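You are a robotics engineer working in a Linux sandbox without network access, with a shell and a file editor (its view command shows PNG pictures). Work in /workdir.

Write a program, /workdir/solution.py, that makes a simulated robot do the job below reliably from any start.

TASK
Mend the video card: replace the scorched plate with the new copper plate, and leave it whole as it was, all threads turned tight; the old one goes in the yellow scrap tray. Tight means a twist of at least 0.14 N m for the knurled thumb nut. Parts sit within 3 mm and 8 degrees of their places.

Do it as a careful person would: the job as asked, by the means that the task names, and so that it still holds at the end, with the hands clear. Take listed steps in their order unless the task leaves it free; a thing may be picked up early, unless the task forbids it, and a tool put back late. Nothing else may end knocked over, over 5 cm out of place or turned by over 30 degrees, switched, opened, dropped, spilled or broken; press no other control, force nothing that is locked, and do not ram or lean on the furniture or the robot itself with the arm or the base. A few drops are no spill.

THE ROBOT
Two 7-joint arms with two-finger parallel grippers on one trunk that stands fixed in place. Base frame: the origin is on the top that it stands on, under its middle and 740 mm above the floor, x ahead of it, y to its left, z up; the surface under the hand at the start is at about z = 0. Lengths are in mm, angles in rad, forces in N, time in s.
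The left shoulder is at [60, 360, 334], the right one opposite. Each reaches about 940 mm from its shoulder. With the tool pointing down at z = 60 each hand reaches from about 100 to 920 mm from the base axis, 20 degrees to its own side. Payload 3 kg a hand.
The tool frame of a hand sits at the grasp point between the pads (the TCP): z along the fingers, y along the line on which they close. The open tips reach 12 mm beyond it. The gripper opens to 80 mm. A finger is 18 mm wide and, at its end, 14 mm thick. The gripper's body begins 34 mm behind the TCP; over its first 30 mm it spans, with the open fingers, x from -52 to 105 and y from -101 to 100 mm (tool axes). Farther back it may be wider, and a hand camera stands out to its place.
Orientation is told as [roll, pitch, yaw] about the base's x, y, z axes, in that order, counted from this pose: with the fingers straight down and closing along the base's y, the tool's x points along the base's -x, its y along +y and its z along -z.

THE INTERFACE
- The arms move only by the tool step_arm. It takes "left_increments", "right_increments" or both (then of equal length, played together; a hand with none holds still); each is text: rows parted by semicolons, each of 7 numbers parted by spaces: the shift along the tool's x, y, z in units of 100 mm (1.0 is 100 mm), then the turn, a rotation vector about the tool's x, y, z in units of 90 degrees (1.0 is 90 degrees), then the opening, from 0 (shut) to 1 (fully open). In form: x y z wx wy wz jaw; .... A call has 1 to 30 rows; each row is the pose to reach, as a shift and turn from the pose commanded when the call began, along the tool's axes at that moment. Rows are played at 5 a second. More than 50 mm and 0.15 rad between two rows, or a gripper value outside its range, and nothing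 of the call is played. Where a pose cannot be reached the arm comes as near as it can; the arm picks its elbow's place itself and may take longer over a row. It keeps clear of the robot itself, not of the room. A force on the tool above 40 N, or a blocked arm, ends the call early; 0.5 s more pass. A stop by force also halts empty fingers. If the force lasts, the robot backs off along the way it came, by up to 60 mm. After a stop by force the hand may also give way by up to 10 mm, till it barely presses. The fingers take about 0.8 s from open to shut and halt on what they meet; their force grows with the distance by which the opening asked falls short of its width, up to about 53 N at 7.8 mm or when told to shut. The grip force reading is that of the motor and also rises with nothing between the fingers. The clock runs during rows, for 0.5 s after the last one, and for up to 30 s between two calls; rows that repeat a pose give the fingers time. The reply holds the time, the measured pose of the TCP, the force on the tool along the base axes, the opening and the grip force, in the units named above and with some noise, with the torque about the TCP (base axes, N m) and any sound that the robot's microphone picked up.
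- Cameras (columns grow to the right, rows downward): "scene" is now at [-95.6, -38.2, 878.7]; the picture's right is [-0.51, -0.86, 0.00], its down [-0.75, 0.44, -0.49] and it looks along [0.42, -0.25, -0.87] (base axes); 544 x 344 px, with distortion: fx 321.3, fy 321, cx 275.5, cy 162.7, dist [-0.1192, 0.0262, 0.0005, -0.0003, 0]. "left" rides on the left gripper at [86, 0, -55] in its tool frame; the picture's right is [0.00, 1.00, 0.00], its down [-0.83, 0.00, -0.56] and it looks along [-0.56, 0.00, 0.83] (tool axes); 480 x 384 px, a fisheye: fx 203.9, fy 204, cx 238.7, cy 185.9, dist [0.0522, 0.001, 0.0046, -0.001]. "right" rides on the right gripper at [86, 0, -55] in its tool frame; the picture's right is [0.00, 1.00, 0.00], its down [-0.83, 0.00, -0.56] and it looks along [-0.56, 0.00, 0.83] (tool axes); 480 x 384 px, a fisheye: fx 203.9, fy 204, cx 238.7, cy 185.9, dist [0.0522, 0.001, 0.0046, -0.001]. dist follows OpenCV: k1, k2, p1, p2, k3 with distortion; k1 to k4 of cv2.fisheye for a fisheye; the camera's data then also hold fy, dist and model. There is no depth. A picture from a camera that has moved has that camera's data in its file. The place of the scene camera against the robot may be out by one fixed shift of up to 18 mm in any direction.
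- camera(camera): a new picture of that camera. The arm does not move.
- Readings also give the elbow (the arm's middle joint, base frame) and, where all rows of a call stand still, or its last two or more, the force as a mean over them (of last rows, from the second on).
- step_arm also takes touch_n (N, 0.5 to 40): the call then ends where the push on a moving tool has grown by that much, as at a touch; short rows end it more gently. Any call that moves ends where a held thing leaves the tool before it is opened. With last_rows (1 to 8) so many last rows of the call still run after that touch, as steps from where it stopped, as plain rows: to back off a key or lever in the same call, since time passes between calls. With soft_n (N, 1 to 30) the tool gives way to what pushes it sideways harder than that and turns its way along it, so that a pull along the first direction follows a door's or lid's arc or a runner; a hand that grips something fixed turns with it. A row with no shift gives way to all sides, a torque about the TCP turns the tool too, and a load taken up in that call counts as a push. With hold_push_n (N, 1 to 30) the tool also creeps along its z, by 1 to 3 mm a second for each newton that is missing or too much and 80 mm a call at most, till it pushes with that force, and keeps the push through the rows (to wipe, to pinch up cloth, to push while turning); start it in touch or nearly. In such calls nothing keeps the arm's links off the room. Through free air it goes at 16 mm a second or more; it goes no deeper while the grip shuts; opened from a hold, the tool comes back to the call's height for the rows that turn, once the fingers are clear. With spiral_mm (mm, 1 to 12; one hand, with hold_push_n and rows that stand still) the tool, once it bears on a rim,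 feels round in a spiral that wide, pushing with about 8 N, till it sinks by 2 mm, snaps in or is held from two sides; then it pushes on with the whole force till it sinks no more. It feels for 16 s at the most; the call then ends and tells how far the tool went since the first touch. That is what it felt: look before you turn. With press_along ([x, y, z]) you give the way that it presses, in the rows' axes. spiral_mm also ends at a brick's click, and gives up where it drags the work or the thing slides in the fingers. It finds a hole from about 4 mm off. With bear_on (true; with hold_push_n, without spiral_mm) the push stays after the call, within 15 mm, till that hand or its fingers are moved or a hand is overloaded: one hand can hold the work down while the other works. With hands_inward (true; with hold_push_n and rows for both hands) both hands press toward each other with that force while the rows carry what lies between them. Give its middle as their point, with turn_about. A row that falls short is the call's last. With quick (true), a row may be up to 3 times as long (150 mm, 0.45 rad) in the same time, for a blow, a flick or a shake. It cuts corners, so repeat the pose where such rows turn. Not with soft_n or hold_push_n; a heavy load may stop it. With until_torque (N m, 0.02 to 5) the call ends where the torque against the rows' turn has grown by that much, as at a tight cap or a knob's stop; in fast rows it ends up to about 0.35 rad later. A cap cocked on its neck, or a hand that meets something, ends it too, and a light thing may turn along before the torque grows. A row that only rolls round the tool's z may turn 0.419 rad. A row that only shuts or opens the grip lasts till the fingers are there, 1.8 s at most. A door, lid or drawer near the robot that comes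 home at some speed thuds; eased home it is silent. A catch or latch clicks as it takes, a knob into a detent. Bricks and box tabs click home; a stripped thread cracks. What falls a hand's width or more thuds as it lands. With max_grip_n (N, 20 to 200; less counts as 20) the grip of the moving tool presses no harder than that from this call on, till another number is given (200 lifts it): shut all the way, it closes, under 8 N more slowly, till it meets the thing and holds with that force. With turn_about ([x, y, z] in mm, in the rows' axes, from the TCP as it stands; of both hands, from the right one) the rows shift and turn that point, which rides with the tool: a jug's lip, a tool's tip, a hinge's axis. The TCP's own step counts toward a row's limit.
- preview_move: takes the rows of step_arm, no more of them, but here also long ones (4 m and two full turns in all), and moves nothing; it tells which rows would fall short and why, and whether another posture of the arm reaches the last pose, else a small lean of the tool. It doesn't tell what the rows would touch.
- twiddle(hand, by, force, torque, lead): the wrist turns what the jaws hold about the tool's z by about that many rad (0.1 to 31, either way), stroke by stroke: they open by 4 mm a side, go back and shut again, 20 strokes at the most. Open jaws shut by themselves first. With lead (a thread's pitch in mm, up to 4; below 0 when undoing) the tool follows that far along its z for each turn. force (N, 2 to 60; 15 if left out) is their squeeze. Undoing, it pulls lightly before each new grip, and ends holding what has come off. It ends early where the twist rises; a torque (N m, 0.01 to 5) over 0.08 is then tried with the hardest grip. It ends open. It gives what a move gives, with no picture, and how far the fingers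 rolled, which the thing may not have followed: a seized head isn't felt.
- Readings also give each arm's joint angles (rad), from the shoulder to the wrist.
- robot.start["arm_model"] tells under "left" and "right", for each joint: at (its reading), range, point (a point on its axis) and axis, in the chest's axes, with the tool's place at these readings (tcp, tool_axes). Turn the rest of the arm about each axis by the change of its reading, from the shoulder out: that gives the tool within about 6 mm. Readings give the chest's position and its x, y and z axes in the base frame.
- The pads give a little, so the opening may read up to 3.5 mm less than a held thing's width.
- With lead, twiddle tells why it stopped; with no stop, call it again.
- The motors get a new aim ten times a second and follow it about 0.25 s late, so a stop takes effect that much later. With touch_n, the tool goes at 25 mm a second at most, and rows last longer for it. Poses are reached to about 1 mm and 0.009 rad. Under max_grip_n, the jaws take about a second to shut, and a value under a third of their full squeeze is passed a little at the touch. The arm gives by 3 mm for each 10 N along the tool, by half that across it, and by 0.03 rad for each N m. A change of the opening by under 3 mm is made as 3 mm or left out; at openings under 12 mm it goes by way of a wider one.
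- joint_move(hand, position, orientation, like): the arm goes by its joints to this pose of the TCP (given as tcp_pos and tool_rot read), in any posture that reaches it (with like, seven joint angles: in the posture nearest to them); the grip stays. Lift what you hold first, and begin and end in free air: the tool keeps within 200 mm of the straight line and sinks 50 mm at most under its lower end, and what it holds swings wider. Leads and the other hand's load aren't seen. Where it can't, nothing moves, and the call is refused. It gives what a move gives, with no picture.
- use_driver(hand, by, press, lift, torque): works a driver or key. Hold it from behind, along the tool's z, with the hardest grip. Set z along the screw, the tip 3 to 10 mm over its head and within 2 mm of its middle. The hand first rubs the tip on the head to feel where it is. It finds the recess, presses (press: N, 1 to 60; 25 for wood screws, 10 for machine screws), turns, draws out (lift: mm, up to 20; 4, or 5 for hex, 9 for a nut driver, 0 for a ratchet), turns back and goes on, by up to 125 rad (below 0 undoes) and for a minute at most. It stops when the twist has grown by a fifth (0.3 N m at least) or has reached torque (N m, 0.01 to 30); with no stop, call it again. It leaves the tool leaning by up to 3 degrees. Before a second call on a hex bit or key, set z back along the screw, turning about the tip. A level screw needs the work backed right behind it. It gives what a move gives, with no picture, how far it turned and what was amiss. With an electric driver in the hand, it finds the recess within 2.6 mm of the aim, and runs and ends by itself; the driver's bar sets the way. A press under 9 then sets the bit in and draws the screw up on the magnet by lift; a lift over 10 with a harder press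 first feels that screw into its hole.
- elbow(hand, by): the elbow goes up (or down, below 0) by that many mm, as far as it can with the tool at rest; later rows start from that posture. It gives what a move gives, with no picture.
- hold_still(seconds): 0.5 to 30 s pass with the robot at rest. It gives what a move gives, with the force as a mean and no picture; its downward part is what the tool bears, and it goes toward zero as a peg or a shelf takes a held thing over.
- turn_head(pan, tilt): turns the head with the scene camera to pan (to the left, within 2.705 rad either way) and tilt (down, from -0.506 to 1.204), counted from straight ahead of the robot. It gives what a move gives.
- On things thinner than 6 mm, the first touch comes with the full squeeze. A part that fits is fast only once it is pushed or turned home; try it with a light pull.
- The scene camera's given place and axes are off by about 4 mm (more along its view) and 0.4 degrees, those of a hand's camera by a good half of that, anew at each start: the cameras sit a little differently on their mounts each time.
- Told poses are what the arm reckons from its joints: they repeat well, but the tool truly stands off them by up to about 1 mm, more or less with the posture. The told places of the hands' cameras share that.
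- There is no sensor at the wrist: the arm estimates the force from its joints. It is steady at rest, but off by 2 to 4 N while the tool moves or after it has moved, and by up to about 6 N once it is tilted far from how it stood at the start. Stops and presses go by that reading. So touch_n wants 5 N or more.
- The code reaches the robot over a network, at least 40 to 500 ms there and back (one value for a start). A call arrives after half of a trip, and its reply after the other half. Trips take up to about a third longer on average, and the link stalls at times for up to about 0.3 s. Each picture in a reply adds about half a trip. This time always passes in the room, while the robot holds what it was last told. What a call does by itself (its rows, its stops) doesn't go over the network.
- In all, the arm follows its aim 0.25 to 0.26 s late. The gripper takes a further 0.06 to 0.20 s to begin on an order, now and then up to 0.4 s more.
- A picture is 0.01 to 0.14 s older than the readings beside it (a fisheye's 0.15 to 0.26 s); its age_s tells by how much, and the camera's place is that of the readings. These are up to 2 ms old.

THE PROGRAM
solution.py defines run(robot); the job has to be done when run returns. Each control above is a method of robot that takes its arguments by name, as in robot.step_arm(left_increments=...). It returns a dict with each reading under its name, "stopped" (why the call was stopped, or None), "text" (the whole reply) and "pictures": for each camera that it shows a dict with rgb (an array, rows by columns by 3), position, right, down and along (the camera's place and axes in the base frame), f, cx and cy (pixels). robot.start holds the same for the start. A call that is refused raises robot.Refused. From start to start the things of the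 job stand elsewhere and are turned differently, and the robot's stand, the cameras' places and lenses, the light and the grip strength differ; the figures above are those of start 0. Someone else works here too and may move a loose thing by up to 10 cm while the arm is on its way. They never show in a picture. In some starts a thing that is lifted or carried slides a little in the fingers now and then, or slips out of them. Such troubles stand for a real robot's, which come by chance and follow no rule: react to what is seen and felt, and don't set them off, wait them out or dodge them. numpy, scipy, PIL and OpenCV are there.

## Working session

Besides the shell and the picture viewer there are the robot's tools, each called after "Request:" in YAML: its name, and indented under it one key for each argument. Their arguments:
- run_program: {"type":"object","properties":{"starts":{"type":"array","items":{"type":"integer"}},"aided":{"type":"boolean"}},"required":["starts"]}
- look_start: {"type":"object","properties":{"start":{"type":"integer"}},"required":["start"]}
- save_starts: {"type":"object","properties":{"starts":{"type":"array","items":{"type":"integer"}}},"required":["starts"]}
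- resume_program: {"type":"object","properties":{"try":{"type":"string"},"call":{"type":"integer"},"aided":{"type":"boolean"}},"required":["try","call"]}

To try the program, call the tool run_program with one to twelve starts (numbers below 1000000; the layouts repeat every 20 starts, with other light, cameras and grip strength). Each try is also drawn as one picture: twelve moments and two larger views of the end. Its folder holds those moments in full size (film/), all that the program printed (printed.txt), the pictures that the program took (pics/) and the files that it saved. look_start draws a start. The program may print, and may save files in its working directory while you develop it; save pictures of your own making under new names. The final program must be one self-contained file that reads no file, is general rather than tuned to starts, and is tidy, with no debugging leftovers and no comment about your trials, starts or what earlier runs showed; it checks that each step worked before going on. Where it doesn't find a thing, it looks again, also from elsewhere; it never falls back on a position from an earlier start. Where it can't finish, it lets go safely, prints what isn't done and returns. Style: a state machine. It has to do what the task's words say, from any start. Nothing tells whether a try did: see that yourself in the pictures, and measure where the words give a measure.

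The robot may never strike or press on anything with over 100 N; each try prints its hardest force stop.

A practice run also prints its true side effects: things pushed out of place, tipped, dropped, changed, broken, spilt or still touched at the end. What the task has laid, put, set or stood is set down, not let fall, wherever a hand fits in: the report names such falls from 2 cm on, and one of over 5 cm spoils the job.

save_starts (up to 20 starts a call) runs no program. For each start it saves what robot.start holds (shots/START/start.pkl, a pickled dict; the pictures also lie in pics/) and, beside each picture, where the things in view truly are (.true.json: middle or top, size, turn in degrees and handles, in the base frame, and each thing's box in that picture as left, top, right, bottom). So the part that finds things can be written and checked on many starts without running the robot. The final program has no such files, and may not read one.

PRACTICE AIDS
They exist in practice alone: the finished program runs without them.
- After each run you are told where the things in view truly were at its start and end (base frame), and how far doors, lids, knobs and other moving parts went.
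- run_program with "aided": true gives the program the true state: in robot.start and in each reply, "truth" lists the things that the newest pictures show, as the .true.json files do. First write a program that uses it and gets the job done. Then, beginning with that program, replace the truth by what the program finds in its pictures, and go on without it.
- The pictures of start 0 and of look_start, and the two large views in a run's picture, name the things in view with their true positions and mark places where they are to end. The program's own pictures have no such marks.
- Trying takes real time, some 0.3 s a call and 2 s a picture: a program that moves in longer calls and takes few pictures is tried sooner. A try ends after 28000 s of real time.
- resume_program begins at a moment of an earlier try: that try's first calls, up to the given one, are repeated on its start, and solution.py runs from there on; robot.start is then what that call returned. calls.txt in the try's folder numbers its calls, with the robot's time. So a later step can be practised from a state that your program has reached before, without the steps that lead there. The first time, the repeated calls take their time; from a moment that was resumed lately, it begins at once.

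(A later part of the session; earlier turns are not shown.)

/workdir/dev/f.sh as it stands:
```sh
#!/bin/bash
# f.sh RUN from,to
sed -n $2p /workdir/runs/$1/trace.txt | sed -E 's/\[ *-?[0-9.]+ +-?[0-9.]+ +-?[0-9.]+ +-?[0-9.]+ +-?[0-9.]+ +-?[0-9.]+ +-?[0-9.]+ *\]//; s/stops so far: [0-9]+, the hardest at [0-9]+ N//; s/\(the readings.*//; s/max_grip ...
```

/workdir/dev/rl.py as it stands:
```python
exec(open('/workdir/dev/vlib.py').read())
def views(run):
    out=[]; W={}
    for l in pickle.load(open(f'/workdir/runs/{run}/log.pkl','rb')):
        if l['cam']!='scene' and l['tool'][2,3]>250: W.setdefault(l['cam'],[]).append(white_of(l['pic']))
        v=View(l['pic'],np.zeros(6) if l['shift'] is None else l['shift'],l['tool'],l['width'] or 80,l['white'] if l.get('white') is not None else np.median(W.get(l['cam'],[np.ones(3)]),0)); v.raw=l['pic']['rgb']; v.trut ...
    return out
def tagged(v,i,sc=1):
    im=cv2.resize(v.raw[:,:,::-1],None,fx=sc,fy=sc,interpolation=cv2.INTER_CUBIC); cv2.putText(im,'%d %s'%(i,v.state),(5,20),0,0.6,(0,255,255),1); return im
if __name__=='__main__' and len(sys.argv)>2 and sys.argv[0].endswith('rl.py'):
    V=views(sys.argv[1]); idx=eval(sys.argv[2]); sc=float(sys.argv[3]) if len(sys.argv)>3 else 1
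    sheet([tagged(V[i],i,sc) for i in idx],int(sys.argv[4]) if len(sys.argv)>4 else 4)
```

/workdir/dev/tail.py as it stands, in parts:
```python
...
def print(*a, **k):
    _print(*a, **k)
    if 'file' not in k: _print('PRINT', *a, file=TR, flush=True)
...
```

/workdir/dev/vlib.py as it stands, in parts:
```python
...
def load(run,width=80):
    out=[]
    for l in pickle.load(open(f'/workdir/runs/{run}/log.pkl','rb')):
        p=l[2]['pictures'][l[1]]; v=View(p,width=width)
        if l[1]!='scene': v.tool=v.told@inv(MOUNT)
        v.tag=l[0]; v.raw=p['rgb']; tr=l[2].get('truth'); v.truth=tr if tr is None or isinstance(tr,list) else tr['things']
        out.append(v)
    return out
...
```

```bash
cd /workdir && dev/f.sh 042_start136 554,564 200; dev/f.sh 042_start136 742,752 200;  grep -v "^  fit" runs/042_start136/trace.txt | awk '/== RECOVER second nut left t982/,/t1196/' | sed -E 's/\[ *-?[0-9.]+ +-?[0-9.]+ +-?[0-9.]+ +-?[0-9.]+ +-?[0-9.]+ +-?[0-9.]+ +-?[0-9.]+ *\]//' | grep -v "joint_move\|rows3" | cut -c1-200 | head -60
```

```text
== PARK_NUT second nut left t689
 plans 3 0.5s slack 14.9
 #303 t694 l rows13 [181.9, -188.4, 53.8] [0.0, 0.0, -1.445] F [0.5, -2.7, -1.5] Mz -0.19 w 18.5 
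 #304 t697 l rows9 {'touch_n': 6} [181.9, -188.6, 26.5] [-0.002, 0.0, -1.447] F [-0.2, -2.0, 0.0] Mz -0.24 w 18.5 
 #305 t700 l rows16 {'touch_n': 6} [182.3, -188.9, 15.8] [0.0, 0.0, -1.447] F [1.2, -1.0, -1.1] Mz -0.11 w 18.5 | stopped in row 10 (left hand): TOUCH
 #306 t702 l rows3 [182.3, -188.9, 15.7] [0.0, 0.0, -1.447] F [1.3, -1.1, -2.0] Mz -0.1 w 38.5 
 #307 t705 l rows12 [181.5, -188.5, 115.1] [0.0, 0.0, -1.448] F [1.7, -2.3, -2.7] Mz -0.13 w 38.5 
 #308 picture 24 nut [182.0, -188.0, 12.0] y75.0 t0; nut [267.0, -41.0, 12.0] y52.0 t0
 fit NUT 1 [ 182.41 -188.26 24. 0. -0. 74.59] q1.00 moved [ 0.64 0.06 -0. 0. -0. 0. ]
== PARK_COOLER shroud left t705
 plans 229 2.4s slack 8.7
== SET_NUT second nut left t974
 plans 150 2.3s slack 15.1
 #447 t980 l joint_move [182.3, -188.9, 114.7] [-0.004, 0.002, -1.316] F [0.9, -1.3, 0.1] Mz -0.16 w 80.0 dev 0.04 
 #449 t982 l rows5 [182.7, -188.5, 58.3] [-0.002, 0.0, -1.32] F [0.6, -1.4, -0.3] Mz -0.16 w 38.1 
 #450 picture 49 nut [162.0, -289.0, 9.0] y-116.0 t90; nut [267.0, -41.0, 12.0] y52.0 t0
 fit NUT 1 [ 182.3 -188.9 24. 0. 0. 74.59] q0.00 moved [0. 0. 0. 0. 0. 0.]
PRINT Trouble at "put the thumb nuts back": the second nut is not where it was.
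== RECOVER second nut left t982
 #451 t984 l rows3 [182.6, -188.5, 58.4] [-0.002, 0.0, -1.32] F [0.6, -1.4, -0.3] Mz -0.15 w 66.1 
 #452 t986 l rows3 [182.7, -189.0, 115.1] [-0.004, -0.001, -1.32] F [2.3, -1.7, -2.2] Mz -0.26 w 66.1 
 plans 96 0.0s slack 21.2
== RECOVER second nut left t982
  plans 96 0.0s  slack 21.2
   #456 picture 50 nut [162.0, -289.0, 9.0] y-116.0 t90; nut [267.0, -41.0, 12.0] y52.0 t0
   #459 picture 51 nut [162.0, -289.0, 9.0] y-116.0 t90; nut [267.0, -41.0, 12.0] y52.0 t0
   #464 picture 52 nut [162.0, -289.0, 9.0] y-116.0 t90; nut [267.0, -41.0, 12.0] y52.0 t0
   #468 picture 53 nut [162.0, -289.0, 9.0] y-116.0 t90; nut [267.0, -41.0, 12.0] y52.0 t0
  plans 72 0.1s  slack 24.7
   #474 picture 54 nut [162.0, -289.0, 9.0] y-116.0 t90; nut [267.0, -41.0, 12.0] y52.0 t0
   #477 picture 55 nut [162.0, -289.0, 9.0] y-116.0 t90; nut [267.0, -41.0, 12.0] y52.0 t0
   #480 picture 56 nut [162.0, -289.0, 9.0] y-116.0 t90; nut [267.0, -41.0, 12.0] y52.0 t0
   #483 picture 57 nut [162.0, -289.0, 9.0] y-116.0 t90; nut [267.0, -41.0, 12.0] y52.0 t0
  plans 168 0.2s  slack 17.0
   #489 picture 58 nut [162.0, -289.0, 9.0] y-116.0 t90; nut [267.0, -41.0, 12.0] y52.0 t0
   #493 picture 59 nut [162.0, -289.0, 9.0] y-116.0 t90; nut [267.0, -41.0, 12.0] y52.0 t0
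   #496 picture 60 nut [162.0, -289.0, 9.0] y-116.0 t90; nut [267.0, -41.0, 12.0] y52.0 t0
   #500 picture 61 nut [162.0, -289.0, 9.0] y-116.0 t90; nut [267.0, -41.0, 12.0] y52.0 t0
== SET_NUT second nut left t1093
  plans 0 0.0s
  plans 0 0.0s
PRINT Trouble at "put the thumb nuts back": the arm found no way.
== RECOVER second nut left t1093
  plans 136 0.2s  slack 11.5
   #505 picture 62 nut [162.0, -289.0, 9.0] y-116.0 t90; nut [267.0, -41.0, 12.0] y52.0 t0
   #509 picture 63 nut [162.0, -289.0, 9.0] y-116.0 t90; nut [267.0, -41.0, 12.0] y52.0 t0
   #513 picture 64 nut [162.0, -289.0, 9.0] y-116.0 t90; nut [267.0, -41.0, 12.0] y52.0 t0
   #517 picture 65 nut [162.0, -289.0, 9.0] y-116.0 t90; nut [267.0, -41.0, 12.0] y52.0 t0
  plans 0 0.0s
  plans 0 0.0s
PRINT Trouble at "put things right after a trouble": the arm found no way.
== RECOVER second nut left t1147
  plans 96 0.1s  slack 35.2
   #521 picture 66 nut [162.0, -289.0, 9.0] y-116.0 t90; nut [267.0, -41.0, 12.0] y52.0 t0
   #524 picture 67 nut [162.0, -289.0, 9.0] y-116.0 t90; nut [267.0, -41.0, 12.0] y52.0 t0
   #527 picture 68 nut [162.0, -289.0, 9.0] y-116.0 t90; nut [267.0, -41.0, 12.0] y52.0 t0
```

```bash
cd /workdir && python3 dev/rl.py 042_start106 "[17,18,20,21]" 1.5 2
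```

```text
(no output)
```

View /workdir/tmp/m.png

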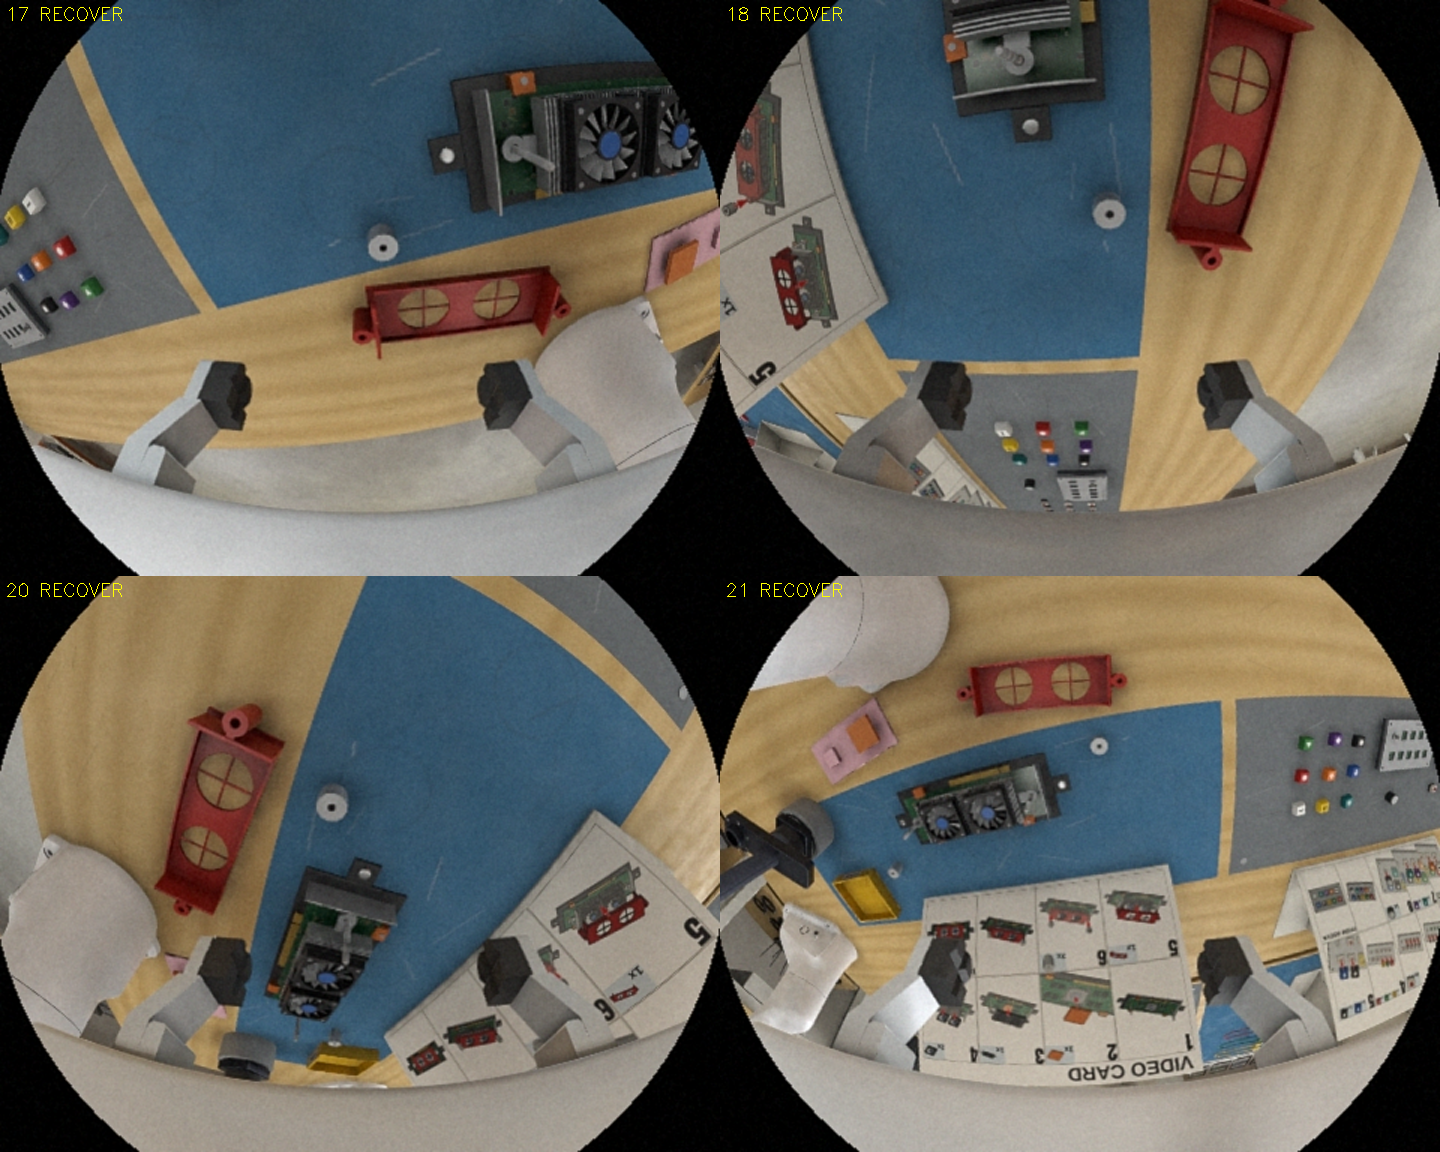

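```bash
cd /workdir && cat > tmp/when.py <<'E'
import pickle,sys
L=pickle.load(open(f'/workdir/runs/{sys.argv[1]}/log.pkl','rb'))
for i,l in enumerate(L[int(sys.argv[3]):int(sys.argv[4])],int(sys.argv[3])):
    print(i,l['n'],l['state'],[(t['name'].split()[-1],t['centre'],t['yaw'],t['tilt']) for t in l['truth'] if any(w in t['name'] for w in sys.argv[2].split(','))])
E
python3 tmp/when.py 042_start136 nut,shroud,sink 24 51; dev/f.sh 042_start136 563,610 170
```

```text
24 308 PARK_NUT [('sink', [95.0, -123.0, 30.0], 45.0, 0), ('shroud', [95.0, -123.0, 38.0], 45.0, 0), ('nut', [182.0, -188.0, 12.0], 75.0, 0), ('nut', [267.0, -41.0, 12.0], 52.0, 0)]
25 312 PARK_COOLER [('sink', [95.0, -123.0, 30.0], 45.0, 0), ('shroud', [95.0, -123.0, 38.0], 45.0, 0), ('nut', [182.0, -188.0, 12.0], 75.0, 0), ('nut', [267.0, -41.0, 12.0], 52.0, 0)]
26 318 PARK_COOLER [('sink', [95.0, -123.0, 30.0], 45.0, 0), ('shroud', [95.0, -123.0, 91.0], 45.0, 0), ('nut', [182.0, -188.0, 12.0], 75.0, 0), ('nut', [267.0, -41.0, 12.0], 52.0, 0)]
27 325 PARK_COOLER [('sink', [95.0, -123.0, 30.0], 45.0, 0), ('shroud', [459.0, -20.0, 15.0], 45.0, 0), ('nut', [182.0, -188.0, 12.0], 75.0, 0), ('nut', [267.0, -41.0, 12.0], 52.0, 0)]
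28 330 PARK_COOLER [('sink', [95.0, -123.0, 30.0], 45.0, 0), ('shroud', [459.0, -20.0, 15.0], 45.0, 0), ('nut', [182.0, -188.0, 12.0], 75.0, 0), ('nut', [267.0, -41.0, 12.0], 52.0, 0)]
29 337 PARK_COOLER [('sink', [95.0, -123.0, 86.0], 45.0, 0), ('shroud', [459.0, -20.0, 15.0], 45.0, 0), ('nut', [182.0, -188.0, 12.0], 75.0, 0), ('nut', [267.0, -41.0, 12.0], 52.0, 0)]
30 344 PARK_COOLER [('sink', [298.0, -200.0, 10.0], 105.0, 0), ('shroud', [459.0, -20.0, 15.0], 45.0, 0), ('nut', [182.0, -188.0, 12.0], 75.0, 0), ('nut', [267.0, -41.0, 12.0], 52.0, 0)]
31 350 SCRAP_OLD_PLATE [('sink', [298.0, -200.0, 10.0], 105.0, 0), ('shroud', [459.0, -20.0, 15.0], 45.0, 0), ('nut', [182.0, -188.0, 12.0], 75.0, 0), ('nut', [267.0, -41.0, 12.0], 52.0, 0)]
32 362 SCRAP_OLD_PLATE [('sink', [298.0, -200.0, 10.0], 105.0, 0), ('shroud', [459.0, -20.0, 15.0], 45.0, 0), ('nut', [182.0, -188.0, 12.0], 75.0, 0), ('nut', [267.0, -41.0, 12.0], 52.0, 0)]
33 365 SCRAP_OLD_PLATE [('sink', [298.0, -200.0, 10.0], 105.0, 0), ('shroud', [459.0, -20.0, 15.0], 45.0, 0), ('nut', [182.0, -188.0, 12.0], 75.0, 0), ('nut', [267.0, -41.0, 12.0], 52.0, 0)]
34 370 SCRAP_OLD_PLATE [('sink', [298.0, -200.0, 10.0], 105.0, 0), ('shroud', [459.0, -20.0, 15.0], 45.0, 0), ('nut', [182.0, -188.0, 12.0], 75.0, 0), ('nut', [267.0, -41.0, 12.0], 52.0, 0)]
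35 378 FIT_NEW_PLATE [('sink', [298.0, -200.0, 10.0], 105.0, 0), ('shroud', [459.0, -20.0, 15.0], 45.0, 0), ('nut', [182.0, -188.0, 12.0], 75.0, 0), ('nut', [267.0, -41.0, 12.0], 52.0, 0)]
36 384 FIT_NEW_PLATE [('sink', [298.0, -200.0, 10.0], 105.0, 0), ('shroud', [459.0, -20.0, 15.0], 45.0, 0), ('nut', [182.0, -188.0, 12.0], 75.0, 0), ('nut', [267.0, -41.0, 12.0], 52.0, 0)]
37 387 FIT_NEW_PLATE [('sink', [298.0, -200.0, 10.0], 105.0, 0), ('shroud', [459.0, -20.0, 15.0], 45.0, 0), ('nut', [182.0, -188.0, 12.0], 75.0, 0), ('nut', [267.0, -41.0, 12.0], 52.0, 0)]
38 388 FIT_NEW_PLATE [('sink', [298.0, -200.0, 10.0], 105.0, 0), ('shroud', [459.0, -20.0, 15.0], 45.0, 0), ('nut', [182.0, -188.0, 12.0], 75.0, 0), ('nut', [267.0, -41.0, 12.0], 52.0, 0)]
39 393 FIT_NEW_PLATE [('sink', [298.0, -200.0, 10.0], 105.0, 0), ('shroud', [459.0, -20.0, 15.0], 45.0, 0), ('nut', [182.0, -188.0, 12.0], 75.0, 0), ('nut', [267.0, -41.0, 12.0], 52.0, 0)]
40 394 FIT_NEW_PLATE [('sink', [298.0, -200.0, 10.0], 105.0, 0), ('shroud', [459.0, -20.0, 15.0], 45.0, 0), ('nut', [182.0, -188.0, 12.0], 75.0, 0), ('nut', [267.0, -41.0, 12.0], 52.0, 0)]
41 399 SEAT_COOLER [('sink', [298.0, -200.0, 10.0], 105.0, 0), ('shroud', [459.0, -20.0, 15.0], 45.0, 0), ('nut', [182.0, -188.0, 12.0], 75.0, 0), ('nut', [267.0, -41.0, 12.0], 52.0, 0)]
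42 407 SEAT_COOLER [('sink', [297.0, -200.0, 48.0], 105.0, 0), ('shroud', [459.0, -20.0, 15.0], 45.0, 0), ('nut', [182.0, -188.0, 12.0], 75.0, 0), ('nut', [267.0, -41.0, 12.0], 52.0, 0)]
43 410 SEAT_COOLER [('sink', [97.0, -124.0, 87.0], 45.0, 0), ('shroud', [459.0, -20.0, 15.0], 45.0, 0), ('nut', [182.0, -188.0, 12.0], 75.0, 0), ('nut', [267.0, -41.0, 12.0], 52.0, 0)]
44 421 SEAT_COOLER [('sink', [96.0, -124.0, 30.0], 45.0, 0), ('shroud', [459.0, -20.0, 15.0], 45.0, 0), ('nut', [182.0, -188.0, 12.0], 75.0, 0), ('nut', [267.0, -41.0, 12.0], 52.0, 0)]
45 426 SEAT_COOLER [('sink', [96.0, -124.0, 30.0], 45.0, 0), ('shroud', [459.0, -20.0, 15.0], 45.0, 0), ('nut', [182.0, -188.0, 12.0], 75.0, 0), ('nut', [267.0, -41.0, 12.0], 52.0, 0)]
46 432 SEAT_COOLER [('sink', [96.0, -124.0, 30.0], 45.0, 0), ('shroud', [459.0, -20.0, 52.0], 45.0, 0), ('nut', [182.0, -188.0, 12.0], 75.0, 0), ('nut', [267.0, -41.0, 12.0], 52.0, 0)]
47 435 SEAT_COOLER [('sink', [96.0, -124.0, 30.0], 45.0, 0), ('shroud', [97.0, -124.0, 91.0], 45.0, 0), ('nut', [182.0, -188.0, 12.0], 75.0, 0), ('nut', [267.0, -41.0, 12.0], 52.0, 0)]
48 446 SEAT_COOLER [('sink', [96.0, -124.0, 30.0], 45.0, 0), ('shroud', [95.0, -124.0, 38.0], 45.0, 0), ('nut', [182.0, -188.0, 12.0], 75.0, 0), ('nut', [267.0, -41.0, 12.0], 52.0, 0)]
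49 450 SET_NUT [('sink', [96.0, -124.0, 30.0], 45.0, 0), ('shroud', [95.0, -124.0, 38.0], 45.0, 0), ('nut', [162.0, -289.0, 9.0], -116.0, 90), ('nut', [267.0, -41.0, 12.0], 52.0, 0)]
50 456 RECOVER [('sink', [96.0, -124.0, 30.0], 45.0, 0), ('shroud', [95.0, -124.0, 38.0], 45.0, 0), ('nut', [162.0, -289.0, 9.0], -116.0, 90), ('nut', [267.0, -41.0, 12.0], 52.0, 0)]
== PARK_COOLER shroud left t705
 plans 229 2.4s slack 8.7
 #309 t710 l joint_move [97.1, -124.6, 115.0] [0.004, 0.0, -2.367] F [2.1, -3.0, -0.1] Mz -0.11 w 38.5 dev 0.03 
 #311 t712 l rows4 [97.3, -124.2, 85.7] [0.0, 0.0, -2.364] F [0.7, -2.0, -0.4] Mz -0.07 w 80.0 
 #312 picture 25 sink [95.0, -123.0, 30.0] y45.0 t0; fan [72.0, -147.0, 42.0] y45.0 t0; fan [118.0, -100.0, 42.0] y45.0 t0; shroud [95.0, -123.0, 38.0] y45.0 t0
 fit SHROUD 1 [ 94.64 -124. 52. -0. 0. 45.46] q0.88 moved [-1.38 1.97 0. 0. -0. 0.72]
 #313 t714 l rows1 [94.8, -124.1, 73.3] [0.0, 0.002, -2.347] F [0.8, -2.2, -0.6] Mz -0.04 w 80.0 
 #314 t716 l rows8 {'touch_n': 7} [94.7, -124.0, 53.0] [0.0, 0.002, -2.349] F [1.4, -1.2, 0.5] Mz -0.17 w 80.0 
 #315 t719 l rows3 {'g': 20} [94.8, -123.9, 52.9] [0.0, 0.0, -2.349] F [1.3, -1.4, 0.5] Mz -0.16 w 57.6 
 #316 t720 l rows3 {'g': 200} [94.8, -123.9, 52.9] [0.0, 0.0, -2.349] F [1.4, -1.5, 0.6] Mz -0.17 w 57.2 
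 #317 t724 l rows12 {'touch_n': 14, 'g': 200} [94.2, -123.5, 106.1] [0.0, 0.002, -2.349] F [0.8, -1.5, -3.9] Mz -0.25 w 57.2 
 #318 picture 26 sink [95.0, -123.0, 30.0] y45.0 t0; fan [72.0, -147.0, 42.0] y45.0 t0; fan [118.0, -100.0, 42.0] y45.0 t0; shroud [95.0, -123.0, 91.0] y45.0 t0
 fit SHROUD 1 [ 94.19 -124.1 104.82 0.12 -0.06 45.35] q0.97 moved [-0.26 -0.41 -0.38 0.08 0.02 -0.07]
 slide 0.49 [ -0.18 0. 0.9 180. 0. 0. ]
 plans 3 0.1s slack 24.6
 #320 t731 l rows25 [458.2, -20.0, 67.8] [0.0, 0.0, -2.36] F [-0.8, -1.4, -3.8] Mz -0.11 w 57.2 
 #321 t733 l rows9 {'touch_n': 6} [458.0, -20.2, 40.0] [0.0, -0.002, -2.36] F [1.7, -1.5, -0.2] Mz 0.08 w 57.2 
 #322 t736 l rows22 {'touch_n': 6} [458.9, -20.3, 30.2] [0.0, 0.0, -2.36] F [1.2, -1.4, 0.0] Mz -0.17 w 57.2 | stopped in row 9 (left hand): TOUCH
 #323 t738 l rows3 [458.9, -20.3, 30.1] [0.0, 0.0, -2.36] F [1.1, -1.5, -0.1] Mz -0.17 w 80.0 
 #324 t740 l rows10 [458.1, -19.5, 114.2] [0.0, 0.0, -2.36] F [1.4, -1.8, -2.9] Mz -0.28 w 80.0 
 #325 picture 27 sink [95.0, -123.0, 30.0] y45.0 t0; fan [72.0, -147.0, 42.0] y45.0 t0; fan [118.0, -100.0, 42.0] y45.0 t0; shroud [459.0, -20.0, 15.0] y45.0 t0
 fit SHROUD 1 [458.95 -20.14 29. 0. -0. 44.76] q1.00 moved [ 0.33 0.07 -0. 0. -0. -0.02]
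== PARK_COOLER heat sink left t740
 plans 181 1.9s slack 11.3
 #326 t745 l joint_move [280.5, -108.8, 114.8] [-0.031, 0.066, -2.36] F [2.7, -2.1, -1.5] Mz -0.14 w 80.0 dev 0.04 
 #327 t746 l joint_move [96.7, -124.3, 115.4] [-0.002, 0.152, -2.36] F [2.3, -1.4, -0.9] Mz -0.29 w 80.0 dev 0.05 
 #329 t748 l rows4 [97.1, -124.4, 83.5] [-0.002, 0.152, -2.36] F [2.9, -2.0, -0.9] Mz -0.1 w 80.0 
 #330 picture 28 sink [95.0, -123.0, 30.0] y45.0 t0; fan [72.0, -147.0, 42.0] y45.0 t0; fan [118.0, -100.0, 42.0] y45.0 t0; shroud [459.0, -20.0, 15.0] y45.0 t0
 fit SINK 1 [ 94.69 -123.64 48. -0. 0. 45.3 ] q0.77 moved [-1.09 2.19 -0. 0. -0. 0.56]
 #331 t750 l rows1 [94.3, -123.2, 71.5] [-0.002, 0.152, -2.351] F [1.0, -1.6, 0.3] Mz -0.16 w 80.0 
 #332 t754 l rows13 {'touch_n': 7} [94.3, -123.5, 37.8] [-0.002, 0.152, -2.351] F [0.4, -1.8, 0.0] Mz -0.25 w 80.0 
 #333 t755 l rows3 [94.8, -123.5, 37.4] [-0.002, 0.152, -2.351] F [0.5, -1.2, -1.2] Mz -0.2 w 80.0 
 #334 t758 l rows3 {'g': 20} [94.9, -124.1, 37.1] [0.0, 0.15, -2.351] F [2.0, -2.1, -1.2] Mz -0.19 w 57.9 
 #335 t760 l rows3 {'g': 200} [94.9, -124.1, 37.1] [0.0, 0.15, -2.351] F [2.0, -2.0, -1.4] Mz -0.19 w 57.8 
 #336 t763 l rows13 {'touch_n': 14, 'g': 200} [95.0, -123.6, 93.6] [0.0, 0.15, -2.351] F [2.1, -1.5, -4.3] Mz -0.27 w 57.8 
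 #337 picture 29 sink [95.0, -123.0, 86.0] y45.0 t0; fan [72.0, -146.0, 98.0] y45.0 t0; fan [118.0, -99.0, 98.0] y45.0 t0; shroud [459.0, -20.0, 15.0] y45.0 t0
 fit SINK 1 [ 94.54 -123.58 103.89 0.22 -0.81 45.26] q0.86 moved [-0.49 0.34 -0.61 -0.1 -0.82 -0.04]
 slide 1.94 [ 1.8 -0. -10.75 179.49 0. 13.49]
 plans 3 0.1s slack 15.1
 #339 t769 l rows17 [298.2, -199.5, 55.1] [0.002, 0.15, -1.318] F [-1.5, -2.2, -3.6] Mz -0.3 w 57.8 
 #340 t771 l rows9 {'touch_n': 6} [298.3, -200.0, 27.2] [0.002, 0.148, -1.318] F [0.7, -1.5, -2.2] Mz -0.19 w 57.8 
 #341 t774 l rows16 {'touch_n': 6} [298.2, -200.3, 17.4] [0.0, 0.15, -1.319] F [3.0, -1.1, -2.7] Mz -0.19 w 57.8 | stopped in row 10 (left hand): TOUCH
 #342 t776 l rows3 [298.3, -200.3, 17.4] [0.0, 0.15, -1.311] F [2.6, -2.1, -0.5] Mz -0.16 w 79.8 
 #343 t779 l rows12 [297.6, -199.5, 114.5] [0.0, 0.15, -1.311] F [0.1, -3.0, -2.9] Mz -0.17 w 79.8 
 #344 picture 30 sink [298.0, -200.0, 10.0] y105.0 t0; fan [306.0, -232.0, 22.0] y105.0 t0; fan [290.0, -168.0, 22.0] y105.0 t0; shroud [459.0, -20.0, 15.0] y45.0 t0
 fit SINK 1 [ 297.9 -200.03 28. 0. -0. 104.9 ] q0.78 moved [ 0.16 0.23 -0. -0. -0. 0.47]
== SCRAP_OLD_PLATE scorched plate left t779
 plans 46 6.3s slack 9.0
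```

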